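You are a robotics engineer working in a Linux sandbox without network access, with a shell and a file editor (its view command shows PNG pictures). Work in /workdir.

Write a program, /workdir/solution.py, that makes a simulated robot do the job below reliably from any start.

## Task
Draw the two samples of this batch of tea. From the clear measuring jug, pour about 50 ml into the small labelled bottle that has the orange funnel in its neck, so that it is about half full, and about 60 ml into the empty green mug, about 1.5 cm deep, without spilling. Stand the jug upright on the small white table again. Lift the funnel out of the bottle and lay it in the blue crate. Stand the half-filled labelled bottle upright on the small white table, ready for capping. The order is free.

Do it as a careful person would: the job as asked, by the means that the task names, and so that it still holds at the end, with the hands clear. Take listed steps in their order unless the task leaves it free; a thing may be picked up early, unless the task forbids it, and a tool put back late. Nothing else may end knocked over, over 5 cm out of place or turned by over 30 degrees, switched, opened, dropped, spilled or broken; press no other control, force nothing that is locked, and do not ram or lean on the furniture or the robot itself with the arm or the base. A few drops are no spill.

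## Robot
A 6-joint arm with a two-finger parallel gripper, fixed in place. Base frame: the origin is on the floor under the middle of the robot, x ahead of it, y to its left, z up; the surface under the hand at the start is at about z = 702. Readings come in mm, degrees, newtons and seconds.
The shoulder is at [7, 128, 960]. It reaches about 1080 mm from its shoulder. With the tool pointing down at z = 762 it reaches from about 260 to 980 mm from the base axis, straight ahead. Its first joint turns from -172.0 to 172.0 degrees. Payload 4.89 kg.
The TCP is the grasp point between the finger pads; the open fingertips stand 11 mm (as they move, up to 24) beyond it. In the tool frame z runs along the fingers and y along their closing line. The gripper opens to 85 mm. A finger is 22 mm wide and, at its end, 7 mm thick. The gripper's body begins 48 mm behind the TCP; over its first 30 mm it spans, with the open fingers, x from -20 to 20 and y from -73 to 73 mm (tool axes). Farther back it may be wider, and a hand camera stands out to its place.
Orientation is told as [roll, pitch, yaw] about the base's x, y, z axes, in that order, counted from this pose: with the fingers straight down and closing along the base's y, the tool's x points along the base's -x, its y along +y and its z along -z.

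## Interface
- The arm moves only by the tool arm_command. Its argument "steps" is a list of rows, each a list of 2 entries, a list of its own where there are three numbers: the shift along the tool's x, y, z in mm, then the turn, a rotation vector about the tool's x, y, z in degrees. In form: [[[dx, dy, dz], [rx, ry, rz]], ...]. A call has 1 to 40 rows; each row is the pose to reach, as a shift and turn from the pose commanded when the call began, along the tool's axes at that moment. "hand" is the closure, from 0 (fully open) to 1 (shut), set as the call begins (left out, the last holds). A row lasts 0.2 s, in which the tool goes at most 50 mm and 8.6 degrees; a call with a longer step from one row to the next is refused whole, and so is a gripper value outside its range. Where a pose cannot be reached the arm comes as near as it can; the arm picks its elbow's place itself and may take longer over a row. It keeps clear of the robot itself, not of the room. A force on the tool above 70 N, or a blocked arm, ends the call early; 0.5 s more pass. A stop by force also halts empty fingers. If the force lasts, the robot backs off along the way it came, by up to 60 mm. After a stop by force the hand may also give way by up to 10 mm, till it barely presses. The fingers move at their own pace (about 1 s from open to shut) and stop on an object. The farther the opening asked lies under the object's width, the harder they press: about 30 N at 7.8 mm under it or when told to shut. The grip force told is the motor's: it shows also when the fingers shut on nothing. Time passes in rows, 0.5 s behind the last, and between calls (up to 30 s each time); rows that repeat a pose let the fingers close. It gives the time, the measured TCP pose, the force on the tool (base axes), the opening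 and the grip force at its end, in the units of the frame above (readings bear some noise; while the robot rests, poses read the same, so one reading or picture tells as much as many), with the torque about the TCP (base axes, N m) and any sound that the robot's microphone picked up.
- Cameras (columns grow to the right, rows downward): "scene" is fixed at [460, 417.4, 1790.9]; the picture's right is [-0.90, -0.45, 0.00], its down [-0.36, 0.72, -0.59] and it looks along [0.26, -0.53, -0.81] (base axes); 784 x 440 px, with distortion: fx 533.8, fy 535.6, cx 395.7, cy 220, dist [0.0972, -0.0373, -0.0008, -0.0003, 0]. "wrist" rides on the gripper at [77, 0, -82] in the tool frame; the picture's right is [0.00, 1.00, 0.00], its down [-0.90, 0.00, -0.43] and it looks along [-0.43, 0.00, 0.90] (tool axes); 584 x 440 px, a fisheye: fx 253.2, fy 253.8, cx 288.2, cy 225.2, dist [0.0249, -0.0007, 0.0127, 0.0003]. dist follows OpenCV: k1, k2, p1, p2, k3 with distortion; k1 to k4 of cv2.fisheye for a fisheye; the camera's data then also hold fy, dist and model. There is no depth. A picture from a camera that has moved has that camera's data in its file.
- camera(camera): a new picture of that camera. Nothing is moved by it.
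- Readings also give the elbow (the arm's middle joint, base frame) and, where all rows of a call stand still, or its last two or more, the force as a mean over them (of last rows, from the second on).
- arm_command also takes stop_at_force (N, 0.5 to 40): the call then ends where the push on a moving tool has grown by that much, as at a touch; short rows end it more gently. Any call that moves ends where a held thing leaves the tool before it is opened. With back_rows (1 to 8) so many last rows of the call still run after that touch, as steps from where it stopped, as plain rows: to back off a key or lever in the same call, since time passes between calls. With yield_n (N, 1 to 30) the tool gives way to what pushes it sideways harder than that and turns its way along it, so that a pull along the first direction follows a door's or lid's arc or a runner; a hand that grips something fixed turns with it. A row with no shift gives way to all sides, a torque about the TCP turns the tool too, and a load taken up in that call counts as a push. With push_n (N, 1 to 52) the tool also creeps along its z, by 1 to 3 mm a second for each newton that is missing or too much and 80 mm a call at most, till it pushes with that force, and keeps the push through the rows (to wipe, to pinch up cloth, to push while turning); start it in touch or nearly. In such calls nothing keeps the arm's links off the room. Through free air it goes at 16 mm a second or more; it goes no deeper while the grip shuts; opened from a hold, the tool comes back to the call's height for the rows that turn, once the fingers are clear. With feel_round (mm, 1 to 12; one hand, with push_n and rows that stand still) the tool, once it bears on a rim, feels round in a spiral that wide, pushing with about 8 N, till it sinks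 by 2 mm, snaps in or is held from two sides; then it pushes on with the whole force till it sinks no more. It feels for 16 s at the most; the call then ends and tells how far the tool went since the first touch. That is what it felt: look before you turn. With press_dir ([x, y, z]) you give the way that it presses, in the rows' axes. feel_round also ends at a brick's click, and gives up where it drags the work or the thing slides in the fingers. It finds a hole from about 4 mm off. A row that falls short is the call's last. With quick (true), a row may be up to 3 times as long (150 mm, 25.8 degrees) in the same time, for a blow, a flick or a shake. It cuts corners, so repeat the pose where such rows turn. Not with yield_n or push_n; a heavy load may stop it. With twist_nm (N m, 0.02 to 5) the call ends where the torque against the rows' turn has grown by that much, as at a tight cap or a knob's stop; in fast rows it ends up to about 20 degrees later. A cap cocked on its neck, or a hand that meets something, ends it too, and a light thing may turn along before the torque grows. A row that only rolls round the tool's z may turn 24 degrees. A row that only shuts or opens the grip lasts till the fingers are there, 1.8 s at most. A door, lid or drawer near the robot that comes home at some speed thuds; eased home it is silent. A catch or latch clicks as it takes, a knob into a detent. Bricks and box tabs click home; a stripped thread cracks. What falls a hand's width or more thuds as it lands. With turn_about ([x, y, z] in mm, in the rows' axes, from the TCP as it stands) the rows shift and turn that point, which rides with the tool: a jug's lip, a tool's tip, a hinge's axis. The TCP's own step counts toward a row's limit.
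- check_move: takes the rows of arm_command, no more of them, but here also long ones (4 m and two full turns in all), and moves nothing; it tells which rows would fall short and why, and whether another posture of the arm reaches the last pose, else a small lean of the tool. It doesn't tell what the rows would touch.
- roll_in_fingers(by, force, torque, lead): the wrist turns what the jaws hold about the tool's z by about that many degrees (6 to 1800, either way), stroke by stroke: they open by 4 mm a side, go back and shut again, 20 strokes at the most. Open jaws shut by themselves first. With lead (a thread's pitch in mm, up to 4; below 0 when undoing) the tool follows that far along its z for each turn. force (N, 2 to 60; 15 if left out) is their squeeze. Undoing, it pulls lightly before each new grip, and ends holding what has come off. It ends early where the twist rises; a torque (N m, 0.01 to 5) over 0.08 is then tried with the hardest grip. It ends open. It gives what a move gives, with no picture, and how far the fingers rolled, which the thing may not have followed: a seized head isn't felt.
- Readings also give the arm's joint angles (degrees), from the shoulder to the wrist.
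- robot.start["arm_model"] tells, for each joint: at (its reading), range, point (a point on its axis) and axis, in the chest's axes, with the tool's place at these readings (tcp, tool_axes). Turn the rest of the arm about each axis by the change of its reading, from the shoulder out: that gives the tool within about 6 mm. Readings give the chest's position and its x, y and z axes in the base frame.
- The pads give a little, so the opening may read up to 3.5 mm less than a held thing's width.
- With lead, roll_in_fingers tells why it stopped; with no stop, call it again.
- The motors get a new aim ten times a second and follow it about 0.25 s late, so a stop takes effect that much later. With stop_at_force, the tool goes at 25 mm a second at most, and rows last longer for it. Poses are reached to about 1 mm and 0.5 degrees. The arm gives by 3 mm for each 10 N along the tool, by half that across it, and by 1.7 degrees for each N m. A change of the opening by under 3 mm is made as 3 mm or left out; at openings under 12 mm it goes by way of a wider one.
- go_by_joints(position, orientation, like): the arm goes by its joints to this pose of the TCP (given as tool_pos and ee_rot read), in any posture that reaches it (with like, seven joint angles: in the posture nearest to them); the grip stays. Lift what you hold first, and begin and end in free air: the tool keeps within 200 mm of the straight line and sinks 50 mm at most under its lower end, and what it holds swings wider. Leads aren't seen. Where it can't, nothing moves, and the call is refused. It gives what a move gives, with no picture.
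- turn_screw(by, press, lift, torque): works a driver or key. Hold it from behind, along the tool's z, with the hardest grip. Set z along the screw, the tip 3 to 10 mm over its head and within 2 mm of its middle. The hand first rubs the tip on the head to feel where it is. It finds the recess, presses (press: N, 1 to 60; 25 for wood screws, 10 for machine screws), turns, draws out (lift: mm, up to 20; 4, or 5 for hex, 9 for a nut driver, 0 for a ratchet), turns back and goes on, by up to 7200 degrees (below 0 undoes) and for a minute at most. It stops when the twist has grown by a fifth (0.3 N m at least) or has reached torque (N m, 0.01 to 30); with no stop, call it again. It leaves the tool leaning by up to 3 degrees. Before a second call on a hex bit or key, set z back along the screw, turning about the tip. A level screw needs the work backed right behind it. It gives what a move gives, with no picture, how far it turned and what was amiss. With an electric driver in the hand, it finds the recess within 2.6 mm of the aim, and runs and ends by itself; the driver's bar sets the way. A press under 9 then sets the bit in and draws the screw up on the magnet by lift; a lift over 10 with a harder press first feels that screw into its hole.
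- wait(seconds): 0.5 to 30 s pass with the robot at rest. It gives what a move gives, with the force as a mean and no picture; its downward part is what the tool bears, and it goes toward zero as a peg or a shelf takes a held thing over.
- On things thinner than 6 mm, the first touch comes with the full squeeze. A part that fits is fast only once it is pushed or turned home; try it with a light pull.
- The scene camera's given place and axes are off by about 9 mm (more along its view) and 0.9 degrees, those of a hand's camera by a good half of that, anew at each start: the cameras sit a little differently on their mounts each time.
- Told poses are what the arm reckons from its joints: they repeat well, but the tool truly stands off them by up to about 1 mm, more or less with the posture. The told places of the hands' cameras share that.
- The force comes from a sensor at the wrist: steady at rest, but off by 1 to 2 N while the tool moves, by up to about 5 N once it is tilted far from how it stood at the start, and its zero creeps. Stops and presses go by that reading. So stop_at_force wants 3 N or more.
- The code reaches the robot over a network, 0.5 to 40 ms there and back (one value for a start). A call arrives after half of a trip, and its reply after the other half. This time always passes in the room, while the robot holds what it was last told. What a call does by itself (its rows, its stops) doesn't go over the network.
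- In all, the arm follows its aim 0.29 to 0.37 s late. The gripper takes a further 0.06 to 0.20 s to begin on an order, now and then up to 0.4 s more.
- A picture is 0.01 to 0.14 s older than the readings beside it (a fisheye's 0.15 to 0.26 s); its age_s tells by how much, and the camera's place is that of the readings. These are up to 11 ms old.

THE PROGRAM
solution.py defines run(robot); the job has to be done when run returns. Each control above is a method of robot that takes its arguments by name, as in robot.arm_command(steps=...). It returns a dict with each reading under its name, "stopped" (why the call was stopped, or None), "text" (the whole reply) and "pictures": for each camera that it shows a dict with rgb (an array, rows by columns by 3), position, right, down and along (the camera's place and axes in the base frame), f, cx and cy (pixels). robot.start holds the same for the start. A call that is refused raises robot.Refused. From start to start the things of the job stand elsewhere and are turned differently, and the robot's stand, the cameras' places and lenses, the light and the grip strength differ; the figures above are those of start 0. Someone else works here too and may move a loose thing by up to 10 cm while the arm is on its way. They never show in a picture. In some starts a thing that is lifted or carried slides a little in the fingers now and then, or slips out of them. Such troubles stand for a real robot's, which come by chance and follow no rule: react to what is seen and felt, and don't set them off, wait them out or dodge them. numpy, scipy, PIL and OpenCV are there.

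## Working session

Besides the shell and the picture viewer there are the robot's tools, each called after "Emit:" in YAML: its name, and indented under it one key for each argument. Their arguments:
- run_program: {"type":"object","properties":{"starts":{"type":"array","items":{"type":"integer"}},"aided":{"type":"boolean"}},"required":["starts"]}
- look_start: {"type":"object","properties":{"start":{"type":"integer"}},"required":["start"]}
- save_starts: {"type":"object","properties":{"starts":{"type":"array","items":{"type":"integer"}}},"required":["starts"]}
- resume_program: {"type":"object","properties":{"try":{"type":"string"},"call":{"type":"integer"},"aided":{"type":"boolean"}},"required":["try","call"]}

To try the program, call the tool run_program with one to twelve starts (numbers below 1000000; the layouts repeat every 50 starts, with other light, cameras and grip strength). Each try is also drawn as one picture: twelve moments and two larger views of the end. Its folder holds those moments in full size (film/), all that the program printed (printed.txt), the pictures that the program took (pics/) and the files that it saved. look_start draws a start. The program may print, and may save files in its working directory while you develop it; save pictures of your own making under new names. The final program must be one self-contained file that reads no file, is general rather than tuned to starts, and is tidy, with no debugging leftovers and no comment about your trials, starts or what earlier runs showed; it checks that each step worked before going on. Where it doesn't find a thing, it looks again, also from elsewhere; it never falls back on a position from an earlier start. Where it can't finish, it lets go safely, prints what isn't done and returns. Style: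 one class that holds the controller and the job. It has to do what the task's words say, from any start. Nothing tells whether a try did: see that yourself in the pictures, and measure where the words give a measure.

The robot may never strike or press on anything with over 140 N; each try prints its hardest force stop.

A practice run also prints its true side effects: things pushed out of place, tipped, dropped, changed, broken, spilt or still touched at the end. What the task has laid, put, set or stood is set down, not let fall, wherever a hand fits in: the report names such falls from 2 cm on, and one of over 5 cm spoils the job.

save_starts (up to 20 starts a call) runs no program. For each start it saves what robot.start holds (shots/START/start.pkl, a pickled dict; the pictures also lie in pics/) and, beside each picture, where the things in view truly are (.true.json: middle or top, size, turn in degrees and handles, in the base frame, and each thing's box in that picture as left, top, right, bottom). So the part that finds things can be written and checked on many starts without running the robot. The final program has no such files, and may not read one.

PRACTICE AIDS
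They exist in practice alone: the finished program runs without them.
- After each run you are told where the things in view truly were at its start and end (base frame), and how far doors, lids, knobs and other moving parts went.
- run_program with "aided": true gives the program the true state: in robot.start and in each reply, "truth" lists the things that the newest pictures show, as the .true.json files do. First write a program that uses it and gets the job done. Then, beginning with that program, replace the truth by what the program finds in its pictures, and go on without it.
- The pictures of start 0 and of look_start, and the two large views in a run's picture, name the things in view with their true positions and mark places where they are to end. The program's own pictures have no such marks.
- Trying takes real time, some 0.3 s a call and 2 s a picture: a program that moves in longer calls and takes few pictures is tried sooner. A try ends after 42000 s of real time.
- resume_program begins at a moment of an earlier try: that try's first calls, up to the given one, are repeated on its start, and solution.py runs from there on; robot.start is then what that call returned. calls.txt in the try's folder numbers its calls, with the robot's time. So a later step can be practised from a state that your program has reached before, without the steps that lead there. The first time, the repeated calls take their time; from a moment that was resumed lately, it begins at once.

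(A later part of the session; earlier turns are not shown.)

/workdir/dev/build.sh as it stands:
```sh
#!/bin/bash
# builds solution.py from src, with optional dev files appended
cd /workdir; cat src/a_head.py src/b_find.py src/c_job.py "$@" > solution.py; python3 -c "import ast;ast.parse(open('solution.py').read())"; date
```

```bash
cd /workdir && cat src/b_find.py
```

```text
# ---------------------------------------------------------------- finding things

def fit_rim(view, vessel, guess, reaches=(4, 2)):
    """The middle of a vessel's rim near the guess, and the share of the seen rim that fits."""
    radius = vessel.profile[0, 0]

    def on_outline(points):
        wall = circle(np.cos(np.radians(vessel.flare))) - UP * np.sin(np.radians(vessel.flare))
        return in_sight(view, project(view, points)) & ((wall * (view.origin - points)).sum(1) < 0)

    def rim(x):
        return at_height(x, guess[2]) + circle(x[2]) @ turn([x[3], x[4], 0]).T

    stiffness = np.array([0.01, 0.01, 0.5, 1 / vessel.rock, 1 / vessel.rock])
    x, share = fit_curve(view, vessel.edge(view), rim, [guess[0], guess[1], radius, 0, 0], reaches, stiffness, on_outline)
    return at_height(x, guess[2]), share if abs(x[2] - radius) < 3.5 else 0.0


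def find_rims(view, vessel, bench, centre, half):
    """Likely places of a vessel's rim, as (quality, middle)."""
    radius, height = vessel.profile[0]
    found = []
    for contrast, guess in find_discs(view, vessel.colour(view), bench + height, radius, centre, half, count=3):
        middle, share = fit_rim(view, vessel, guess)
        if contrast > 0.12 and share > 0.5:
            found.append((min(contrast, 0.6) * share, middle))
    return found


def best_rim(view, vessel, bench, known):
    """The likeliest place of a vessel's rim within a hand's width of where it was, or None."""
    found = find_rims(view, vessel, bench, known, 130)
    return max(found, key=lambda sighting: sighting[0])[1] if found else None


def agreed(sightings):
    """The best place that more than one view agrees on."""
    groups = [[s for s in sightings if apart(s[1], middle) < 8] for _, middle in sightings]
    groups = [g for g in groups if len(g) > 1]
    if not groups:
        return None
    best = max(groups, key=lambda g: sum(quality for quality, _ in g))
    return np.average([middle for _, middle in best], axis=0, weights=[quality for quality, _ in best])


def find_crate(views, bench, centre, half, least):
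    """The middle of the blue crate's top and the heading of its long side, if at least that share of it shows."""
    step, border, blue = 5.0, 25.0, 2.0
    for view in views:
        flat, grid, seen = plan_view(view, blueness(view), bench + CRATE_HEIGHT, centre, np.add(half, 200), step)
        blue = np.minimum(blue, np.where(seen, cv2.morphologyEx(flat, cv2.MORPH_CLOSE, np.ones((7, 7))), 2.0))
    evidence = np.where(blue < 2, 2 * blue - 1, 0).astype(np.float32)
    offsets = np.stack(np.meshgrid(*[np.arange(-40, 41) * step] * 2), -1)
    best = (0.0, None, None)
    for heading in np.arange(0.0, 180.0, 3.0):
        outside = (np.abs(offsets @ turn([0, 0, heading])[:2, :2]) - CRATE_HALF).max(-1)
        shape = ((np.abs(outside + border) < border) * 1.0 - (np.abs(outside - border / 2) < border / 2))
        score = cv2.matchTemplate(evidence, shape.astype(np.float32), cv2.TM_CCORR) / np.abs(shape).sum()
        row, column = np.unravel_index(score.argmax(), score.shape)
        if score[row, column] > best[0]:
            best = (float(score[row, column]), grid[row + 40, column + 40], heading)
    return SimpleNamespace(middle=best[1], heading=best[2]) if best[0] > least else None


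def find_table(view, z, centre, half):
    """The bare top of the small white table: its outline, and for each place the room round it."""
    step = 2.0
    flat, grid, seen = plan_view(view, paleness(view), z, centre, half, step)
    tone = np.log(smooth(flat, 1.0) + 10)
    even = np.hypot(*np.gradient(tone)) < 0.022
    bare = seen & even & (tone > np.percentile(tone[seen], 92) - 0.35)
    bare = cv2.morphologyEx(bare.astype(np.uint8), cv2.MORPH_OPEN, np.ones((3, 3)))
    count, labels = cv2.connectedComponents(bare, connectivity=4)
    light = np.bincount(labels.ravel(), (flat.ravel() / flat.max()) ** 6.0, count)
    light[0] = 0
    top = labels == light.argmax()
    if count < 2 or top.sum() * step ** 2 < 15000:
        return None
    room = cv2.distanceTransform(np.pad(top, 1).astype(np.uint8), cv2.DIST_L2, 5)[1:-1, 1:-1] * step
    outline = cv2.convexHull(grid[top][:, :2].astype(np.float32))[:, 0]
    return SimpleNamespace(outline=outline, front=outline[:, 0].min(), places=grid[top], room=room[top])


def tea_shore(foot, axes, depth, angles):
    """The line where level tea, so deep on the jug's axis, meets the wall."""
    rise = way(angles) @ axes[2]
    z = (depth * axes[2, 2] - JUG_BORE * rise) / (axes[2, 2] + JUG_TAPER * rise)
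    return foot + (way(angles) * (JUG_BORE + JUG_TAPER * z)[:, None] + UP * z[:, None]) @ axes.T


def through_mouth(view, points, foot, axes):
    """Which points inside the jug the camera sees through its mouth."""
    eye, inside = (view.origin - foot) @ axes, (points - foot) @ axes
    crossing = eye + (inside - eye) * ((JUG_HEIGHT - eye[2]) / (inside[:, 2] - eye[2]))[:, None]
    return np.hypot(crossing[:, 0], crossing[:, 1]) < JUG_RIM - 4


def find_tea(view, centre, half):
    """The foot of the standing jug, from the round edge of the tea in it. centre lies on the table's top."""
    dark, level = -paleness(view), np.eye(3)
    image = 0.5 * redness(view) - lightness(view)
    best = (0.7, None)
    for depth in (30, 55, 80, 105):
        for _, guess in find_discs(view, image, centre[2] + depth, JUG_BORE + JUG_TAPER * depth, centre, half, count=2):
            x, share = fit_curve(
                view, dark, lambda x: tea_shore(at_height(x, centre[2]), level, x[2], np.arange(0.0, 360.0, 4.0)),
                [guess[0], guess[1], depth], (8, 4, 2),
                usable=lambda points: in_sight(view, project(view, points))
                & through_mouth(view, points, at_height(points.mean(0), centre[2]), level))
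            inner = project(view, at_height(x, centre[2] + x[2]) + circle(0.6 * JUG_BORE))
            red, shallow = np.percentile(sample(redness(view), inner), 30) > 0.2, x[2] < 35 and share > 0.9
            if share > best[0] and 4 < x[2] < JUG_HEIGHT - 5 and (red or shallow):
                best = (share, at_height(x, centre[2]))
    return best[1]


def find_spout(view, foot):
    """The heading of the standing jug's spout, from the strip of the handle opposite it."""
    image, pale, headings = tint(view), paleness(view), np.arange(0.0, 360.0, 0.5)
    strip = foot - way(headings)[:, None] * JUG_HANDLE[:, :1] + UP * JUG_HANDLE[:, 1:]
    around = project(view, strip)
    brightness = sample(pale, around)
    table = np.median(sample(image, around)[brightness >= np.percentile(brightness, 70)])

    def tone(side):
        return np.maximum(sample(image, project(view, strip + way(headings + 90)[:, None] * side)), table)

    score = np.minimum(tone(9) - tone(15), tone(-9) - tone(-15)).clip(-0.01, 0.02).mean(1)
    off = wrap(headings - headings[score.argmax()])
    if score.max() < max(0.004, 1.3 * score[np.abs(off) > 15].max()):
        return None
    peak = np.maximum(score - 0.6 * score.max(), 0) * (np.abs(off) < 8)
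    return headings[score.argmax()] + np.average(off, weights=peak)


def fit_jug_rim(view, foot, axes, reaches):
    """The share of the jug's rim that fits near this foot and these axes, with the foot and axes that it gives."""
    top = foot + axes[:, 2] * JUG_HEIGHT

    def pose(x):
        return top + axes @ x[:3], axes @ turn([x[3], x[4], 0])

    def rim(x):
        middle, tipped = pose(x)
        return middle + circle(JUG_RIM, 32, 328, 120) @ tipped.T

    x, share = fit_curve(view, paleness(view), rim, np.zeros(5), reaches, stiffness=0.01,
                         usable=lambda points: np.ones(len(points), bool))
    middle, tipped = pose(x)
    return share, middle - tipped[:, 2] * JUG_HEIGHT, tipped


def fit_tea_level(view, image, foot, axes):
    """The share of the tea's edge in the jug that fits where the image falls outward, and the tea's depth."""
    def shore(x):
        return tea_shore(foot, axes, x[0], np.linspace(-140, 140, 100))

    def fall(x):
        pixels = project(view, shore(x))
        normals = outward(pixels)
        return np.median(sample(image, pixels - 1.5 * normals) - sample(image, pixels + 1.5 * normals))

    x, share = fit_curve(view, image, shore, max(np.arange(10.0, 110.0, 0.5)[:, None], key=fall), (4, 2),
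                         usable=lambda points: through_mouth(view, points, foot, axes))
    return share, x[0]


def find_held_jug(view, grip, foot, axes):
    """The foot and axes of the jug that hangs from that grip, however it has swung, and its tea (None if unclear)."""
    fits = [fit_jug_rim(view, foot, axes, (4, 3, 2))]
    for pitch in (0, 5, -6, 12, -14, 20, 28, 36, 44):
        swing = turn(axes[:, 1] * pitch)
        fits.append(fit_jug_rim(view, grip + swing @ (foot - grip), swing @ axes, (12, 7, 3, 2)))
    fits = [fit for fit in fits if fit[0] > 0.55 and np.linalg.norm((grip - fit[1]) @ fit[2] - JUG_GRIP) < 30]
    if not fits:
        return None
    _, foot, axes = max(fits, key=lambda fit: fit[0])
    share, depth = max(fit_tea_level(view, image, foot, axes) for image in (-paleness(view), warmth(view)))
    return SimpleNamespace(foot=foot, axes=axes, volume=level_volume(depth) if share > 0.6 else None)


def find_bottle(view, centre, half):
    """The foot of the bare, upright bottle, where its outline stands out of the cloth on all sides."""
    image = lightness(view)
    radii, heights = BOTTLE_PROFILE.T[:, :, None]
    out = circle(1.0, count=24)[:, None]
    for half, step in ((half, 2.5), (3.0, 0.5)):
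        feet = plan_view(view, image, centre[2], centre, half, step)[1].reshape(-1, 1, 1, 3)
        inside, wall, outside = (feet + UP * heights + out * (radii + gap) for gap in (-2.5, 1.5, 3.0))
        rays, inside, outside = wall - view.origin, project(view, inside), project(view, outside)
        outline = np.ones(rays.shape[:-1], bool)
        for radius, height in BOTTLE_PROFILE:
            crossing = view.origin + rays * (centre[2] + height - view.origin[2]) / rays[..., 2:]
            outline &= np.linalg.norm((crossing - feet)[..., :2], axis=-1) > radius
        contrast = np.tanh((sample(image, inside) - sample(image, outside)) / 0.3) * in_sight(view, outside)
        sides = (contrast * outline).reshape(len(feet), 4, -1).sum(2) / outline.reshape(len(feet), 4, -1).sum(2)
        score = (sides.mean(1) + sides.min(1)) / 2
        centre = feet[score.argmax(), 0, 0]
    return centre if score.max() > 0.45 else None


def sample_stands(view, foot):
    """Whether the round surface of the tea shows over that place on the white table, as in a standing bottle."""
    red = redness(view)
    return max(find_discs(view, red, foot[2] + depth, BOTTLE_PROFILE[0, 0] - 2, foot, 9)[0][0]
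               for depth in range(30, 80, 10)) > 0.1


def resting_funnel(middle, heading):
    """The tip and axes of the funnel over that spot: lying with its stem toward the heading, or stem up (None)."""
    if heading is None:
        return middle + UP * FUNNEL_LENGTH, jug_axes(0, 180)
    return middle + way(heading) * 50 + UP * 5, jug_axes(heading, -FUNNEL_LYING)


def find_loose_funnel(view, floor, centre, half):
    """The funnel on a level floor: the spot under it, its stem's heading, and the share of its outline that fits."""
    step, size, z = 2.0, 45, floor + 22
    flat, grid, seen = plan_view(view, orangeness(view), z, centre, half, step)
    orange = cv2.morphologyEx(((flat > 0.5) & seen).astype(np.uint8), cv2.MORPH_OPEN, np.ones((3, 3)))
    count, labels, stats, _ = cv2.connectedComponentsWithStats(orange)
    if count < 2 or stats[1:, cv2.CC_STAT_AREA].max() * step ** 2 < 1500:
        return None
    middle = at_height(grid[labels == 1 + stats[1:, cv2.CC_STAT_AREA].argmax()].mean(0), floor)
    orange, grid, seen = plan_view(view, orangeness(view), z, middle, (size + 12) * step, step)
    plain = plan_view(view, 1 - blueness(view), z, middle, (size + 12) * step, step)[0]
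    evidence = (seen * np.where(orange > 0.5, 1, -plain)).astype(np.float32)
    fits = []
    for heading in [None, *range(0, 360, 6)]:
        tip, axes = resting_funnel(middle, heading)
        rings = [onto_height(view, project(view, tip + (circle(r, count=24) + UP * h) @ axes.T), z) - middle
                 for r, h in FUNNEL_SHAPE]
        shape = np.zeros((2 * size, 2 * size), np.float32)
        for pair in zip(rings, rings[1:]):
            cv2.fillConvexPoly(shape, cv2.convexHull((np.vstack(pair)[:, :2] / step + size).round().astype(np.int32)), 1)
        _, score, _, at = cv2.minMaxLoc(cv2.matchTemplate(evidence, shape, cv2.TM_CCORR))
        fits.append(SimpleNamespace(middle=at_height(grid[at[1] + size, at[0] + size], floor), heading=heading,
                                    share=score / max((evidence > 0).sum(), 1)))
    return max(fits, key=lambda fit: fit.share)


# flare: slope of the wall that has the rim's colour; rock: how far the rim may tilt;
# sample: what the jug gives up for it, with the drops that stay behind; back: the lip's place behind the middle.
MUG = SimpleNamespace(name="mug", profile=MUG_PROFILE, colour=whiteness, edge=paleness, flare=90.0, rock=0.1,
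                      sample=62.0, back=15.0)
FUNNEL = SimpleNamespace(name="funnel", profile=FUNNEL_PROFILE, colour=orangeness, edge=warmth, flare=30.0, rock=8.0,
                         sample=52.0, back=12.0)
```

```bash
cd /workdir && sed -n 1,380p src/c_job.py
```

```text
# ---------------------------------------------------------------- the job

# Outlines for keeping clear: the hand and wrist in the tool frame, the things about their own feet.
HAND_POINTS = np.array([(x, y, z) for x in (-11, 11) for y, z in ((-50, 12), (50, 12), (-62, -20), (62, -20))]
                       + [(x, y, z) for x in (-20, 20) for y in (-73, -36, 0, 36, 73) for z in (-48, -78)]
                       + [(x, y, -80) for x in (-38, 38) for y in (-25, 0, 25)]
                       + [(x, y, z) for x in (-45, 45) for y in (-50, 0, 50) for z in (-115, -170, -235, -300, -370)]
                       + [(100, y, z) for y in (-25, 25) for z in (-65, -110)], float)
JUG_POINTS = np.vstack([circle(39 + z / 12, count=12) + UP * z for z in (0, 40, 80, 120)]
                       + [(JUG_LIP, 0, JUG_HEIGHT), (-92, 0, 87), (-85, 0, 37)])
BOTTLE_POINTS = np.vstack([circle(radius, count=8) + UP * z for radius, z in BOTTLE_PROFILE])
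FUNNEL_POINTS = np.vstack([circle(FUNNEL_RIM, count=8) + UP * FUNNEL_LENGTH, np.zeros(3)])
PROFILES = {"mug": MUG_PROFILE, "funnel": FUNNEL_PROFILE, "bottle": BOTTLE_PROFILE}
ROBOT_GIRTH, TABLE_LOAD_HEIGHT = 170.0, 150.0

# Grips: the lean of the fingers; how high the jug is lifted and how far it may swing; the TCP's height on the bottle.
JUG_LEAN, JUG_LIFT, JUG_SWING = 35.0, 25.0, 18.0
BOTTLE_LEAN, BOTTLE_GRIP = 35.0, 66.0
FUNNEL_LEAN = -35.0

# Where to search, as (middle, half size), and from where, as (camera's place, heading, lean).
BENCH_AREA = (np.array([560.0, -130.0]), np.array([380.0, 560.0]))
TABLE_AREA = (np.array([940.0, -50.0]), np.array([240.0, 440.0]))
SURVEY = [((530, -130, 1290), 180, 5), ((500, 40, 1170), 100, 8), ((530, -70, 1170), 25, 8)]
SECOND_SURVEY = [((400, 150, 1120), 60, 10), ((680, 130, 1120), 110, 10), ((450, -330, 1200), 140, 10),
                 ((420, 200, 1200), 180, 10)]
TABLE_SURVEY = [((720, -40, 1330), 20, 32), ((700, 80, 1280), 20, 32), ((720, -180, 1280), 20, 32)]

POUR_TOLERANCE = 7.0


class TeaSampler:
    """The arm's controller and the job. A step that goes wrong raises RuntimeError and can be begun again."""

    def __init__(self, robot):
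        self.robot = robot
        self.read(robot.start)
        self.mount, self.bench = None, BENCH_Z
        self.places = {}                # middles of the rims of the mug and the seated funnel; the bare bottle's axis
        self.crate = self.table = self.jug = None
        self.held = None                # the thing in the fingers: name, width, and foot and axes in the tool frame
        self.left_at = {}               # where the fingers last let go of each thing, or lost it
        self.volume = None              # tea in the jug
        self.aims = {}                  # tea that is to stay in the jug once a vessel has its sample
        self.lag = 0.0                  # ml by which pours have stayed behind their aim

    # ------------------------------------------------------------ moving

    def read(self, reply):
        self.reply = reply
        axes = Rotation.from_euler("xyz", reply["ee_rot"], degrees=True).as_matrix() @ TOOL_DOWN
        self.pose = np.array(reply["tool_pos"], float), axes
        self.width = float(reply["gripper_width"])

    def rows(self, poses):
        position, axes = self.pose
        return [[((p - position) @ axes).tolist(), turn_between(axes, r).tolist()] for p, r in poses]

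    def can_reach(self, *poses):
        """Whether the arm can go from where it is through these poses."""
        path = [p for a, b in zip((self.pose,) + poses, poses) for p in between(a, b, (1 / 3, 2 / 3, 1))]
        try:
            reply = self.robot.check_move(steps=self.rows(path))
        except self.robot.Refused:
            return False
        return not re.search(r"row \d", str(reply.get("would fall short", "")))

    def follow(self, poses, **options):
        """Runs through the poses, one a row. Gives the reason of a stop, or None."""
        for part in np.array_split(np.arange(len(poses)), -(-len(poses) // 40)):
            self.read(self.robot.arm_command(steps=self.rows([poses[i] for i in part]), **options))
            self.check_hold()
            if self.reply["stopped"]:
                return self.reply["stopped"]
        return None

    def travel(self, poses, **options):
        """Follows the poses and makes sure that the tool arrives."""
        stop = self.follow(poses, **options)
        if not stop and np.linalg.norm(self.pose[0] - poses[-1][0]) > 3:
            self.rest(0.6)
        if stop or np.linalg.norm(self.pose[0] - poses[-1][0]) > 6:
            raise RuntimeError(f"a move fell short ({stop or 'out of reach'})")

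    def move(self, goal, speed=45.0, spin=7.5, **options):
        """Goes straight to the goal; speed and spin are the most that one row takes."""
        self.travel(line(self.pose, goal, speed, spin), **options)

    def route(self, goal):
        """The corners of the lowest way to the goal that keeps clear of the things."""
        ends = [self.pose, goal]
        needed = min(self.room_for(ends), 30) - 2
        for floor in min(self.pose[0][2], goal[0][2]) + np.arange(0, 400, 50):
            corners = [raised(end, max(floor - end[0][2], 0)) for end in ends]
            if self.room_for(between(*corners, np.linspace(0, 1, 21))) >= needed:
                return [corner for corner, end in zip(corners, ends) if corner[0][2] > end[0][2]] + [goal]
        raise RuntimeError("there is no clear way")

    def go(self, goal, **options):
        """Goes to the goal over whatever stands between, gently with something in the fingers."""
        corners = self.route(goal)
        pace = (22, 4) if self.held else (45, 7.5)
        self.travel([p for a, b in zip([self.pose] + corners, corners) for p in line(a, b, *pace)], **options)

    def choose(self, options, but=()):
        """The first of these lists of poses that has good room and is in reach, else the roomiest, else None."""
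        rated = [(min(self.room_for(poses, but), 12.0), poses) for poses in options]
        for room, poses in sorted(rated, key=lambda option: -option[0]):
            if room > 2 and self.can_reach(*self.route(poses[0]), *poses[1:]):
                return poses
        return None

    def touch_down(self, goal, force):
        """Lowers what is held through the goal till it bears."""
        deepest = raised(goal, -10.0)
        count = int(np.linalg.norm(deepest[0] - self.pose[0]) / 1.5) + 1
        self.follow(between(self.pose, deepest, np.arange(1, count + 1) / count), stop_at_force=force)
        if self.pose[0][2] < deepest[0][2] + 1.5:
            raise RuntimeError(f"nothing bears the {self.held.name}")
        if self.holds("jug") and self.pose[0][2] > goal[0][2] + 10:
            raise RuntimeError("the jug bears too early to be level")

    def rest(self, seconds):
        self.read(self.robot.wait(seconds=seconds))
        self.check_hold()

    # ------------------------------------------------------------ gripping

    def grip(self, opening):
        still = [[[0, 0, 0], [0, 0, 0]]] * (3 + int(abs(opening - self.width) / 17))
        self.read(self.robot.arm_command(steps=still, hand=closure(opening)))

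    def take(self, name, opening, widths, foot, axes, points):
        """Closes the fingers on a thing of that outline that stands there, and checks its width."""
        self.grip(opening)
        if not widths[0] < self.width < widths[1]:
            raise RuntimeError(f"the fingers missed the {name}")
        position, tool = self.pose
        self.held = SimpleNamespace(name=name, width=self.width, points=points,
                                    foot=(foot - position) @ tool, axes=tool.T @ axes)

    def holds(self, name):
        return self.held is not None and self.held.name == name

    def check_hold(self):
        if self.held and (self.width < self.held.width - 3 or self.reply["gripper_force"] < 2):
            name, self.held = self.held.name, None
            self.left_at[name] = self.pose[0]
            raise RuntimeError(f"the {name} slipped out of the fingers")

    def release(self, distance=75.0):
        """Opens the fingers round what they held and draws them back."""
        self.left_at[self.held.name], self.held = self.pose[0], None
        self.grip(min(self.width + 24, 85))
        self.move(drawn_back(self.pose, distance), 20)
        self.grip(85)

    def cargo(self, pose):
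        """The outline of the held thing with the tool at that pose."""
        if not self.held:
            return np.zeros((0, 3))
        return pose[0] + (self.held.foot + self.held.points @ self.held.axes.T) @ pose[1].T

    def setting(self, foot, axes):
        """The tool's pose that brings the held thing's foot and axes there."""
        tool = axes @ self.held.axes.T
        return foot - tool @ self.held.foot, tool

    def beside_crate(self, points):
        """How far the points lie outside the crate's outline; below zero within it."""
        return (np.abs((points - self.crate.middle) @ turn([0, 0, self.crate.heading]))[..., :2] - CRATE_HALF).max(-1)

    def room_for(self, poses, but=()):
        """The least gap that the hand and what it holds leave to the things at these poses."""
        points = np.vstack([np.vstack([pose[0] + HAND_POINTS @ pose[1].T, self.cargo(pose)]) for pose in poses])
        flat, z = points[:, :2], points[:, 2] - self.bench
        beside, before = self.beside_crate(points), self.table.front - 5 - flat[:, 0]
        gaps = {"bench": 2 * z, "crate": np.maximum(beside, z - CRATE_HEIGHT),
                "crate's wall": np.maximum(np.maximum(beside, -beside - CRATE_WALL), z - CRATE_HEIGHT),
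                "robot": np.maximum(np.linalg.norm(flat - FIRST_JOINT[:2], axis=1) - ROBOT_GIRTH, z - 350),
                "table": np.maximum(before, z - TABLE_HEIGHT),
                "table's load": np.maximum(before + JUG_RIM * self.holds("jug"), z - TABLE_HEIGHT - TABLE_LOAD_HEIGHT)}
        for name, place in self.places.items():
            radii, heights = PROFILES[name].T[:, :, None]
            gaps[name] = np.maximum(np.linalg.norm(flat - place[:2], axis=1) - radii, z - heights)
        return min(float(gap.min()) for name, gap in gaps.items() if name not in but)

    # ------------------------------------------------------------ looking

    def snap(self, settle=0.5):
        self.rest(settle)
        return self.robot.camera(camera="wrist")["pictures"]["wrist"]

    def look(self, settle=0.5):
        return make_view(self.snap(settle), self.mount, self.width)

    def look_from_above(self, place, height, slant=0.0, offsets=(100, 160, 40, 220, 280)):
        """A view of the place from so high over it, slanting by that much."""
        headings = arm_heading(place) + np.array(offsets)
        poses = self.choose([camera_pose(place - way(heading) * height * np.tan(np.radians(slant)) + UP * height,
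                                         heading, 14 + slant)] for heading in headings)
        if poses is None:
            raise RuntimeError("no view from above is in reach")
        self.go(poses[0])
        return self.look()

    def survey(self):
        """Calibrates the camera on the cloth and finds the mug, the funnel and the crate."""
        pictures = [self.snap()]
        for places in [SURVEY] + [[place] for place in SECOND_SURVEY]:
            for place in places:
                self.move(camera_pose(*place))
                pictures.append(self.snap())
            if self.mount is None:
                self.mount, self.bench = calibrate(pictures) or (None, BENCH_Z)
            if self.mount is None:
                continue
            views = [make_view(picture, self.mount) for picture in pictures]
            rims = {vessel.name: agreed([s for view in views for s in find_rims(view, vessel, self.bench, *BENCH_AREA)])
                    for vessel in (MUG, FUNNEL)}
            crate = find_crate(views, self.bench, *BENCH_AREA, least=0.5)
            if crate and all(rim is not None for rim in rims.values()):
                self.places, self.crate = rims, crate
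                return
        raise RuntimeError("the mug, the funnel and the crate were not all found")

    def survey_table(self):
        for place in TABLE_SURVEY:
            (self.go if self.table else self.move)(camera_pose(*place))
            table = find_table(self.look(), self.bench + TABLE_HEIGHT, *TABLE_AREA)
            if table:
                self.table = table
                return
        raise RuntimeError("the white table was not found")

    def leave_table(self):
        position, axes = self.pose
        self.move((np.array([min(self.table.front - 120, position[0]), position[1], position[2] + 30]), axes))

    # ------------------------------------------------------------ taking the jug

    def over_jug(self, foot, height):
        """A pose that looks down into a jug standing there."""
        heading = arm_heading(foot) + 16
        return camera_pose(foot - way(heading) * 75 + UP * height, heading, JUG_LEAN)

    def find_jug(self):
        """Searches along the white table, then takes a close look."""
        low, high = self.table.outline.min(0), self.table.outline.max(0)
        posts = [np.array([low[0] + 100, y, self.bench + TABLE_HEIGHT])
                 for y in np.linspace(high[1] - 90, low[1] + 90, 3)]
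        for post in ([self.jug.foot] if self.jug else []) + posts:
            self.go(self.over_jug(post, 345))
            foot = find_tea(self.look(), post, 190)
            for height in (270, 285, 262):
                if foot is None:
                    break
                self.move(self.over_jug(foot, height))
                view = self.look()
                seen, foot = foot, find_tea(view, foot, 120)
                heading = None if foot is None or apart(foot, seen) > 25 else find_spout(view, foot)
                if heading is not None:
                    self.jug = SimpleNamespace(foot=foot, heading=heading)
                    return
        raise RuntimeError("the jug was not found standing on the white table")

    def handle_pose(self, short=0.0):
        grip = jug_axes(self.jug.heading) @ (JUG_GRIP - [short, 0, 0])
        return self.jug.foot + grip, tool_axes(self.jug.heading, JUG_LEAN)

    def turn_jug(self):
        """Turns the jug on its foot by a pinch on the rim, so that the handle comes round clear of the other things."""
        foot, heading = self.jug.foot, self.jug.heading
        crowd = bearing(self.table.outline.mean(0) - foot[:2]) + 180
        wanted = (arm_heading(foot) + 18 - crowd) % 360 - (heading - crowd) % 360
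        strokes = np.ceil(abs(wanted) / 105)
        near = bearing(FIRST_JOINT - foot)

        def pinch(angle):
            axes = tool_axes(angle - 90, 0) @ turn([-np.degrees(JUG_TAPER), 0, 0])
            return foot + way(angle) * (JUG_RIM - 2.5) + UP * (JUG_HEIGHT - 6), axes

        for by in (wanted / strokes, wanted / (strokes + 1), wanted / (strokes + 3)):
            first = min((heading + side * off for side in (-1, 1) for off in range(50, 135, 5)),
                        key=lambda angle: abs(wrap(angle + by / 2 - near)))
            arc = [pinch(first + by * share) for share in eased(abs(by) / 5)]
            if self.can_reach(raised(pinch(first), 55), pinch(first), arc[len(arc) // 2], arc[-1], raised(arc[-1], 55)):
                break
        else:
            raise RuntimeError("the jug's rim is out of reach")
        self.move(raised(pinch(first), 55), hand=closure(30))
        seen = find_tea(self.look(), foot, 120)
        if seen is None or apart(seen, foot) < 6:
            self.move(pinch(first), 12)
            self.grip(0)
            self.travel(arc)
            self.grip(30)
            self.move(raised(self.pose, 55), 20)
        self.grip(85)

    def take_jug(self):
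        for _ in range(8):
            self.find_jug()
            ready = drawn_back(self.handle_pose(9), 65)
            faces_arm = 0 < wrap(self.jug.heading - arm_heading(ready[0])) < 45
            if not (faces_arm and self.can_reach(ready, self.handle_pose())):
                self.turn_jug()
                continue
            self.move(ready, hand=closure(48))
            foot = find_tea(self.look(), self.jug.foot, 30)
            if foot is not None and apart(foot, self.jug.foot) < 5:
                break
            self.move(raised(self.pose, 40), hand=0.0)
        else:
            raise RuntimeError("the jug's handle could not be brought in reach")
        self.move(self.handle_pose(9), 15)
        self.grip(29)
        self.move(self.handle_pose(), 3)
        self.jug.foot = self.jug.foot + way(self.jug.heading) * 2
        self.take("jug", 0, (18, 27), self.jug.foot, jug_axes(self.jug.heading), JUG_POINTS)
        self.move(raised(self.pose, JUG_LIFT), 6)
        self.move(self.porch(100), 22)
        self.jug.foot[0] += np.clip(self.table.front + 75 - self.jug.foot[0], 0, 25)     # to go back well off the edge
        self.gauge(self.look())

    def porch(self, gap):
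        """The held jug so far off the table's front, a little higher than its top."""
        back = (self.jug.foot[0] - self.table.front + gap) / way(self.jug.heading)[0]
        return self.setting(self.jug.foot - way(self.jug.heading) * back + UP * JUG_LIFT, jug_axes(self.jug.heading))

    def swing(self):
        """How far the jug has tipped forward in the fingers since it was gripped."""
        return turn_between(tool_axes(0, JUG_LEAN).T, self.held.axes)[1]

    def gauge(self, view, limit=JUG_SWING):
        """Takes from the picture how the jug sits in the hand, and masks it. Gives the jug as seen, or None."""
        position, axes = self.pose
        jug = find_held_jug(view, position, position + axes @ self.held.foot, axes @ self.held.axes)
        if jug:
            self.held.foot, self.held.axes = (jug.foot - position) @ axes, axes.T @ jug.axes
        if abs(self.swing()) > limit:
            raise RuntimeError("the jug has swung in the fingers")
        body = self.cargo(self.pose)[:-2]
        hide(view, body + 0.05 * (body - body.mean(0)))
        return jug

    # ------------------------------------------------------------ pouring

    def lip_pose(self, lip, heading, tilt=0.0):
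        """The tool's pose that brings the held jug's lip there."""
        axes = jug_axes(heading, tilt)
        return self.setting(lip - axes @ [JUG_LIP, 0, JUG_HEIGHT], axes)

    def carry_height(self):
        """Height of the lip at which the upright jug passes over the funnel."""
        return self.bench + FUNNEL_PROFILE[0, 1] + JUG_HEIGHT + 30

    def pour_path(self, vessel, heading, tilts, extra=0.0):
        """Poses that keep the lip over the vessel, as low as each tilt allows."""
        lip = self.places[vessel.name] - way(heading) * vessel.back
        fall = 27 if lip[0] < self.table.front - 55 else 45         # the camera has to pass over the table's edge
        heights = [max(lip_height(vessel.profile, tilt, vessel.back), vessel.profile[0, 1] + fall) for tilt in tilts]
        return [self.lip_pose(at_height(lip, self.bench + z), heading, tilt)
                for z, tilt in zip(np.add(heights, extra), tilts)]

    def way_in(self, vessel, heading, tilt):
        """From upright, high over the vessel, down to that tilt and a little over the pouring height."""
        shares = np.r_[0, eased(max(tilt / 3, 8))]
        top = self.carry_height() - lip_height(vessel.profile, 0, vessel.back) - self.bench
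        return self.pour_path(vessel, heading, shares * tilt, (1 - shares) * top + shares * 8)

    def pour_heading(self, vessel, tried=()):
        """The heading to pour toward: in reach, with room for the jug and the hand, and unlike those tried."""
        first, last = brim_tilt(self.volume) - 7, pour_tilt(self.volume, vessel.sample + self.lag)
        options = []
        for off in range(25, 340, 10):
            heading = arm_heading(self.places[vessel.name]) + off
            path = self.way_in(vessel, heading, first) + self.pour_path(vessel, heading, np.linspace(first, last, 3))
```

```bash
cd /workdir && sed -n 380,740p src/c_job.py
```

```text
            path = self.way_in(vessel, heading, first) + self.pour_path(vessel, heading, np.linspace(first, last, 3))
            room = self.room_for(path, but=[vessel.name])
            alike = sum(abs(wrap(heading - other)) < 35 for other in tried)
            if room > 4:
                options.append((min(room, 35) - abs(off - 55) / 10 - 20 * alike, heading, path))
        for _, heading, path in sorted(options, key=lambda option: -option[0]):
            if self.can_reach(path[0], path[-3], path[-1]):
                return heading
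        raise RuntimeError(f"there is no room to pour into the {vessel.name}")

    def side_looks(self, vessel):
        """Views of the upright jug beside the vessel, close by and from farther off, from one side after another."""
        headings = arm_heading(self.places[vessel.name]) + np.array([55, 105, 25, 155])
        for heading in sorted(headings, key=lambda heading: abs(heading - 20 - tool_heading(self.pose))):
            for ahead, slope in ((80, 0.66), (-5, 0.95)):
                place = self.places[vessel.name]
                lip = at_height(place + way(heading) * ahead, self.carry_height())
                poses = [self.lip_pose(lip + way(heading + side) * slope * (lip[2] + 88 - place[2]), heading)
                         for side in (-90, 90)]
                for pose in sorted(poses, key=lambda pose: apart(pose[0], self.pose[0])):
                    if self.choose([[pose]]):
                        self.go(pose)
                        yield self.look(1.2)

    def take_in(self, view):
        """Notes the tea and the vessels that a side look shows. Gives the names of those that need no second look."""
        jug, settled = self.gauge(view), set()
        if jug and jug.volume:
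            self.volume = jug.volume
            settled.add("tea")
        for vessel in (MUG, FUNNEL):
            place = best_rim(view, vessel, self.bench, self.places[vessel.name])
            if place is not None:
                if apart(place, self.places[vessel.name]) < 15:
                    settled.add(vessel.name)
                self.places[vessel.name] = place
        return settled

    def sight(self, *vessels):
        """Measures the tea in the held jug and finds these vessels anew."""
        settled = set()
        for vessel in vessels:
            views = self.side_looks(vessel)
            while not {"tea", vessel.name} <= settled:
                view = next(views, None)
                if view is None:
                    self.put_jug_back()
                    self.places = {}
                    raise RuntimeError(f"the {vessel.name} and the tea did not both show with the jug in hand")
                settled |= self.take_in(view)

    def pour_once(self, vessel, heading, amount):
        """One brisk pour, as a trickle would run down the jug's wall. False if the vessel wasn't under the lip."""
        first = brim_tilt(self.volume) - 7
        way_in = self.way_in(vessel, heading, first)
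        self.go(way_in[0])
        self.travel(way_in[1:])
        view = self.look(0.7)
        jug = self.gauge(view)
        seen, share = fit_rim(view, vessel, self.places[vessel.name], (8, 4, 2))
        there = jug is not None and share > 0.6 and apart(seen, self.places[vessel.name]) < 10
        if there:
            self.places[vessel.name] = seen
            last = pour_tilt(self.volume, amount + self.lag)
            forth = np.linspace(first, last, int(np.ceil((last - first) / 4)) + 1)[1:]
            back = np.linspace(last, first - 2, int(np.ceil((last - first + 2) / 7.5)) + 1)[1:]
            self.travel(self.pour_path(vessel, heading, np.r_[first, first, forth, [last] * 6, back]))
            self.rest(1.0)
        self.travel(self.way_in(vessel, heading, first - 2)[-2::-1])
        return there

    def pour(self, vessel):
        """Pours till the jug has lost the vessel's sample."""
        if self.holds("jug") and abs(self.swing()) > JUG_SWING:
            self.put_jug_back()
        if not self.places:
            self.survey()
        if not self.holds("jug"):
            self.take_jug()
        self.sight(vessel, FUNNEL if vessel is MUG else MUG)
        aim, tried = self.aims.setdefault(vessel.name, self.volume - vessel.sample), []
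        while self.volume - aim > POUR_TOLERANCE:
            if len(tried) == 4:
                raise RuntimeError(f"too little tea went into the {vessel.name}")
            tried.append(self.pour_heading(vessel, tried))
            poured = self.pour_once(vessel, tried[-1], self.volume - aim)
            self.sight(vessel)
            if poured:
                self.lag += float(np.clip(0.4 * (self.volume - aim), -6, 6))
        print(f"Poured {vessel.sample + aim - self.volume:.0f} ml into the {vessel.name}.")

    def put_jug_back(self):
        if self.holds("jug"):
            self.go(self.porch(130))
            if not self.gauge(self.look(), limit=90):
                raise RuntimeError("the jug's seat in the fingers is not seen")
            self.move(self.porch(100), 22, 4)
            goal = self.setting(self.jug.foot, jug_axes(self.jug.heading))
            self.move(raised(goal, JUG_LIFT), 22, 4)
            self.touch_down(goal, 4.0)
            self.release()
        if find_tea(self.look(), self.jug.foot, 30) is None:
            self.find_jug()
        self.leave_table()

    # ------------------------------------------------------------ the funnel

    def funnel_grip(self, rim):
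        """The hand before the seated funnel, and across its rim."""
        grips = [(rim - UP, tool_axes(arm_heading(rim) + off, FUNNEL_LEAN))
                 for off in sorted(range(30, 331, 30), key=lambda off: abs(off - 175))]
        return self.choose(([drawn_back(grip, 70), grip] for grip in grips), but=[FUNNEL.name])

    def take_seated_funnel(self):
        """Grips the funnel across its rim and lifts it out of the bottle. False if it isn't seen in the bottle."""
        for height in (230, 330, 230, 280):
            known = self.places[FUNNEL.name]
            place = best_rim(self.look_from_above(known, height), FUNNEL, self.bench, known)
            if place is None:
                continue
            self.places[FUNNEL.name] = place
            if apart(place, known) > 25:
                continue
            poses = self.funnel_grip(place)
            if poses is None:
                raise RuntimeError("there is no room to grip the funnel")
            self.go(poses[0])
            seen, share = fit_rim(self.look(), FUNNEL, place)
            if share > 0.5 and apart(seen, place) < 5:
                self.move(poses[1], 15)
                self.take(FUNNEL.name, 68.5, (69.5, 80), place - UP * FUNNEL_LENGTH,
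                          jug_axes(tool_heading(self.pose)), FUNNEL_POINTS)
                self.move(raised(self.pose, 75), 12)
                self.places["bottle"] = self.places.pop(FUNNEL.name)
                return True
        return False

    def find_fallen_funnel(self):
        """The funnel where it lies, on the bench or in the crate, seen from straight above."""
        for place in SURVEY + SECOND_SURVEY:
            self.go(camera_pose(*place))
            funnel = find_loose_funnel(self.look(), self.bench, *BENCH_AREA)
            for _ in range(2):
                if funnel:
                    floor = self.bench + CRATE_FLOOR * (self.beside_crate(funnel.middle) < 0)
                    funnel = find_loose_funnel(self.look_from_above(funnel.middle, 260), floor, funnel.middle, 130)
            if funnel and funnel.share > 0.55:
                return funnel
        raise RuntimeError("the funnel was not found")

    def take_fallen_funnel(self):
        """Picks the funnel up by its stem. It stays in the crate if the hand doesn't fit in round it."""
        funnel = self.find_fallen_funnel()
        if FUNNEL.name in self.places:
            self.places["bottle"] = self.places.pop(FUNNEL.name)
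        tip, axes = resting_funnel(funnel.middle, funnel.heading)
        if funnel.heading is None:
            stem, headings = tip - UP * 8, arm_heading(tip) + np.arange(45, 225, 30)
        else:
            stem = tip - way(funnel.heading) * 12 + UP * 21
            headings = funnel.heading + np.array([0, 180, 30, -30, 150, 210])
        grips = [(stem, tool_axes(heading, 0)) for heading in headings]
        poses = self.choose(([raised(grip, 110), grip] for grip in grips), but=["crate", "bench"])
        if poses is None:
            if self.beside_crate(funnel.middle) < 0:
                return
            raise RuntimeError("there is no room to grip the fallen funnel")
        self.go(poses[0], hand=closure(45))
        self.move(poses[1], 10, stop_at_force=10)
        if funnel.heading is not None:                                      # the pads turn the stem into their line
            axes = turn([0, 0, wrap(2 * (tool_heading(self.pose) - funnel.heading)) / 2]) @ axes
        self.take(FUNNEL.name, 0, (5, 35), tip, axes, FUNNEL_POINTS)
        self.move(raised(self.pose, 110), 15)

    def laying_poses(self):
        """The hand high over the crate, and down in it with the funnel as it will rest."""
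        tilt = 180.0 if (self.pose[1] @ self.held.axes)[2, 2] < -0.5 else FUNNEL_LYING
        options = []
        for heading in self.crate.heading + np.arange(0, 360, 15):
            position, tool = self.setting(np.zeros(3), jug_axes(heading, -tilt))
            points = self.cargo((position, tool))
            under = at_height((points.max(0) + points.min(0)) / 2, points[:, 2].min())
            for ahead in (0, 12, 24):
                goal = position - under + at_height(self.crate.middle + way(heading) * ahead, self.bench + CRATE_FLOOR), tool
                merit = min(self.room_for([goal], but=["crate", "bench"]), 12) - ahead / 12
                options.append((merit - abs(tool_heading(goal) - tool_heading(self.pose)) / 90, [raised(goal, 190), goal]))
        options.sort(key=lambda option: -option[0])
        poses = self.choose((poses for _, poses in options), but=["crate", "bench"])
        if poses is None:
            raise RuntimeError("the crate is out of reach")
        return poses

    def lay_funnel(self):
        """Lays the held funnel on the floor of the crate."""
        for _ in range(3):
            self.go(self.laying_poses()[0])
            view = self.look()
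            view.clear[orangeness(view) > 0.3] = 0
            known, crate = self.crate, find_crate([view], self.bench, self.crate.middle, 130, least=0.25)
            if crate is None:
                self.move(raised(self.pose, 120), 22)
                crate = find_crate([self.look()], self.bench, known.middle, 130, least=0.25)
            self.crate = crate or known
            if crate and apart(crate.middle, known.middle) < 15 and abs(wrap(2 * (crate.heading - known.heading))) < 20:
                break
        else:
            raise RuntimeError("the crate was not found under the hand")
        over, goal = self.laying_poses()
        self.go(over)
        self.move(raised(goal, 20), 22)
        self.touch_down(goal, 3.0)
        self.release(35)
        self.move(raised(self.pose, 150), 25)

    def clear_funnel(self):
        if not self.held and not (FUNNEL.name in self.places and self.take_seated_funnel()):
            self.take_fallen_funnel()
        if self.held:
            self.lay_funnel()
        funnel = find_loose_funnel(self.look(), self.bench + CRATE_FLOOR, self.crate.middle, 140)
        if not funnel or self.beside_crate(funnel.middle) > -CRATE_WALL:
            raise RuntimeError("the funnel is not seen in the crate")

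    # ------------------------------------------------------------ the bottle

    def sight_bottle(self, offsets):
        """The foot of the bottle on the bench, looked for from one side after another."""
        known = at_height(self.places["bottle"], self.bench)
        for first in range(len(offsets)):
            foot = find_bottle(self.look_from_above(known, 330, 15, offsets[first:] + offsets[:first]), known, 125)
            if foot is not None:
                self.places["bottle"] = foot
                return foot
        raise RuntimeError("the bottle was not found standing on the bench")

    def bottle_grip(self, foot, offset):
        """The hand before the bottle, and round it; turned about that far from the arm's plane if there is room."""
        grips = [(foot + UP * BOTTLE_GRIP, tool_axes(arm_heading(foot) + off, lean)) for lean in (BOTTLE_LEAN, 20)
                 for off in sorted(range(30, 331, 15), key=lambda off: abs(off - offset))]
        return self.choose(([drawn_back(grip, 90), grip] for grip in grips), but=["bottle"])

    def take_bottle(self):
        offsets = [60, 120, 180, 30]
        for _ in range(4):
            foot = self.sight_bottle(offsets)
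            poses = self.bottle_grip(foot, offsets[0])
            if poses is None:
                raise RuntimeError("there is no room to grip the bottle")
            self.go(poses[0], hand=closure(70))
            seen = find_bottle(self.look(), foot, 12)
            if seen is not None and apart(seen, foot) < 8:
                self.move((seen + UP * BOTTLE_GRIP, poses[1][1]), 15)
                self.take("bottle", 32, (34, 43), seen, jug_axes(tool_heading(self.pose)), BOTTLE_POINTS)
                self.move(raised(self.pose, 30), 8)
                del self.places["bottle"]
                return
            offsets = offsets[1:] + offsets[:1]
        raise RuntimeError("the bottle does not stand where it was seen")

    def stand_bottle(self):
        """Stands the bottle on the roomiest spot near the front of the white table."""
        if not self.held and ("bottle" in self.places or self.left_at["bottle"][0] < self.table.front):
            self.places.setdefault("bottle", self.left_at.get("bottle"))
            self.survey_table()
            self.take_bottle()
        if self.held:
            spot = self.table.places[np.argmax(np.minimum(self.table.room, 55) - self.table.places[:, 0] / 20)]
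            heading = arm_heading(spot) + 20
            goal = self.setting(spot, jug_axes(heading))
            self.go(raised((goal[0] - way(heading) * (spot[0] - self.table.front + 110), goal[1]), 42))
            self.move(raised(goal, 42), 22)
            self.touch_down(goal, 3.0)
            self.release()
        foot = at_height(self.left_at["bottle"], self.bench + TABLE_HEIGHT)
        for back in (45, 20, 90):
            heading = arm_heading(foot) + 20
            self.go(camera_pose(foot - way(heading) * back + UP * 250, heading, BOTTLE_LEAN))
            if sample_stands(self.look(), foot):
                self.leave_table()
                return
        raise RuntimeError("the bottle is not seen standing on the white table")

    # ------------------------------------------------------------ the whole job

    def recover(self):
        """Brings the hand back into free air, and takes a held jug out of its pouring tilt."""
        if not self.held:
            self.grip(min(self.width + 24, 85))
            self.follow(line(self.pose, raised(drawn_back(self.pose, 75), 20), 15, 5))
            self.grip(85)
            return
        position, axes = self.pose
        goal = raised(self.pose, 30)
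        if self.holds("jug"):
            foot, tipped = position + axes @ self.held.foot, axes @ self.held.axes
            lip = foot + tipped @ [JUG_LIP, 0, JUG_HEIGHT]
            lip[2] = max(lip[2] + 10, self.carry_height())
            goal = self.lip_pose(lip, bearing(tipped[:, 1]) - 90, np.clip(self.swing(), 0, 25))
        self.follow(line(self.pose, goal, 15, 5))
        if self.pose[0][0] > self.table.front - 120:
            self.leave_table()

    def set_down(self):
        """Puts what is still held on a free part of the bench."""
        position, axes = self.pose
        height = position[2] - self.cargo(self.pose)[:, 2].min()
        spots = [np.array([x, y, self.bench + height]) for x in range(350, 700, 50) for y in range(-350, 250, 50)]
        spots.sort(key=lambda spot: apart(spot, position))
        poses = self.choose(([raised((spot, axes), 22), (spot, axes)] for spot in spots), but=["bench"])
        if poses is None:
            raise RuntimeError(f"there is no free place for the {self.held.name}")
        self.go(poses[0])
        self.touch_down(poses[1], 4.0)
        self.release()

    def attempt(self, step, *arguments):
        """Runs a step, and again after a mishap. True once it is done."""
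        for tries in range(5):
            try:
                if tries:
                    self.recover()
                step(*arguments)
                return True
            except (RuntimeError, self.robot.Refused) as mishap:
                print(f"Trouble: {mishap}.")
        return False

    def work(self, steps):
        """Does the steps in their order. Gives those that are left when one can't be done."""
        while steps and self.attempt(*steps[0][1:]):
            steps = steps[1:]
        if steps:
            self.attempt(self.recover)
        return steps

    def run(self):
        pouring = [("find the things on the bench", self.survey), ("find the white table", self.survey_table),
                   ("pour the mug's sample", self.pour, MUG), ("pour the bottle's sample", self.pour, FUNNEL)]
        jug = [("stand the jug on the white table", self.put_jug_back)]
        tidying = [("lay the funnel in the crate", self.clear_funnel),
                   ("stand the bottle on the white table", self.stand_bottle)]
        pouring = self.work(pouring)
        if self.holds("jug") or not pouring:
            jug = self.work(jug)
        if not pouring and not self.held:
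            tidying = self.work(tidying)
        if len(tidying) == 2 and "bottle" in self.places and not self.held:
            tidying = self.work(tidying[::-1])                  # the bottle may be in the way of a fallen funnel
        if self.held:
            self.attempt(self.set_down)
        left = [step[0] for step in pouring + jug + tidying]
        print("Not done: " + "; ".join(left) + "." if left else "The job is done.")


def run(robot):
    TeaSampler(robot).run()
```

```bash
cd /workdir && cat dev/dbg.py && cat dev/x_fake.py
```

```text
import inspect, traceback
np.set_printoptions(precision=1, suppress=True, linewidth=200)
_S = [None]; _LOG = open('log.txt', 'w')
def note(*items):
    print(_S[0].reply['clock'] if _S[0] else '', *[np.round(i, 1) if isinstance(i, (float, np.ndarray, np.floating)) else i for i in items], flush=True, file=_LOG)
def _wrap(name, after):
    f = getattr(TeaSampler, name)
    def g(self, *a, **k):
        _S[0] = self
        r = f(self, *a, **k); after(self, r, *a); return r
    setattr(TeaSampler, name, g)
def _wrapf(name, after):
    f = globals()[name]
    def g(*a, **k):
        r = f(*a, **k); after(r, inspect.stack()[1].function, *a); return r
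    globals()[name] = g
_wrap('survey', lambda s, r: note('survey', s.mount, s.bench, s.places['mug'][:2], s.places['funnel'][:2], s.crate.middle[:2], s.crate.heading))
_wrap('find_jug', lambda s, r: note('jug', s.jug.foot, s.jug.heading))
_wrap('take', lambda s, r, n, *a: note('take', n, s.width, float(s.reply['gripper_force'])))
_wrap('touch_down', lambda s, r, g, f: note('down', s.held.name, s.pose[0][:2], s.pose[0][2] - g[0][2], 'w', s.width))
_wrap('take_in', lambda s, r, v: note('  look', sorted(r)))
_wrap('sight', lambda s, r, v, *o: note('sight', v.name, s.volume, s.places['mug'][:2], s.places['funnel'][:2]))
_wrap('pour_once', lambda s, r, v, h, a: note('pour', v.name, r, 'head', h, 'amount', a, 'lag', s.lag))
def _h(r, c, view, grip, foot, axes):
    if r is None: note('  held None')
    else:
        d = ((r.foot + r.axes[:, 2] * 120) - (foot + axes[:, 2] * 120)) @ axes; a = turn_between(axes, r.axes)
        if np.abs(d).max() > 2.5 or np.abs(a).max() > 1.2 or r.volume is None: note('  held', d, a, r.volume)
_wrapf('find_held_jug', _h)
_wrapf('fit_rim', lambda r, c, view, v, g, *a: c != 'find_rims' and note('  rim', v.name, (r[0] - g)[:2], int(100 * r[1])))
_wrapf('find_bottle', lambda r, c, *a: note('  bottle', c, r))
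_wrapf('find_crate', lambda r, c, *a: c != 'survey' and note('  crate', *((r.middle[:2], r.heading) if r else [None])))
_wrapf('find_loose_funnel', lambda r, c, *a: note('  loose', *((r.middle[:2], r.heading, 100 * r.share) if r else [None])))
_rc = TeaSampler.recover
def _rc2(self):
    note('recover', self.pose[0], self.width, str(self.reply['stopped'])); _rc(self)
TeaSampler.recover = _rc2
_fo = TeaSampler.follow
def _fo2(self, poses, **o):
    try: return _fo(self, poses, **o)
    finally:
        e = np.linalg.norm(self.pose[0] - poses[-1][0]); a = np.linalg.norm(turn_between(self.pose[1], poses[-1][1]))
        if (e > 4 or a > 2 or self.reply['stopped']) and 'stop_at_force' not in o: note('  off', self.pose[0] - poses[-1][0], a, str(self.reply['stopped']), [f.function for f in inspect.stack()[2:5]])
TeaSampler.follow = _fo2
_wrapf('sample_stands', lambda r, c, *a: note('  stands', r))
_wrap('laying_poses', lambda s, r: note('  lay', tool_heading(r[1]) - s.crate.heading, s.room_for([r[1]], but=['crate', 'bench'])))
def _fin(s, r):
    if not s.held: s.go(camera_pose((450, -100, 1420), 20, 15)); s.look()
_wrap('run', _fin)


# dev: pretend things were moved (shift the beliefs), and drop the funnel on purpose
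_rng = np.random.default_rng(5)
def _off():
    return way(_rng.uniform(0, 360)) * _rng.uniform(70, 100)
def _moved(s, r):
    global _rng
    if getattr(s, 'faked', 0): return
    s.faked = 1; _rng = np.random.default_rng(int(abs(s.robot.start['tool_pos'][0])))
    for n in ('mug', 'funnel'): s.places[n] = s.places[n] + _off()
    s.crate.middle = s.crate.middle + _off() * 0.6
    note('FAKE', s.places['mug'], s.places['funnel'], s.crate.middle)
_wrap('survey_table', _moved)
def _moved2(s, r):
    s.places['funnel'] = s.places['funnel'] + _off()
_wrap('put_jug_back', _moved2)
def _drop(s, r):
    if r and not getattr(s, 'dropped', 0):
        s.dropped = 1
        k = int(abs(s.robot.start['tool_pos'][0])) % 3
        b = s.places['bottle']
        to = at_height(b + [70, -90 if s.places['mug'][0] > 550 else 90, 0], 930)
        s.go((to, s.pose[1])); s.move((at_height(to, 800 + 40 * k), s.pose[1]), 20); note('DROP', to); s.grip(85); s.check_hold()
_wrap('take_seated_funnel', _drop)
def _moved3(s, r):
    s.places['bottle'] = s.places['bottle'] + _off()
_wrap('clear_funnel', _moved3)
```

```bash
cd /workdir && dev/build.sh dev/dbg.py
```

```text
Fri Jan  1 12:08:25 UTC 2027
```

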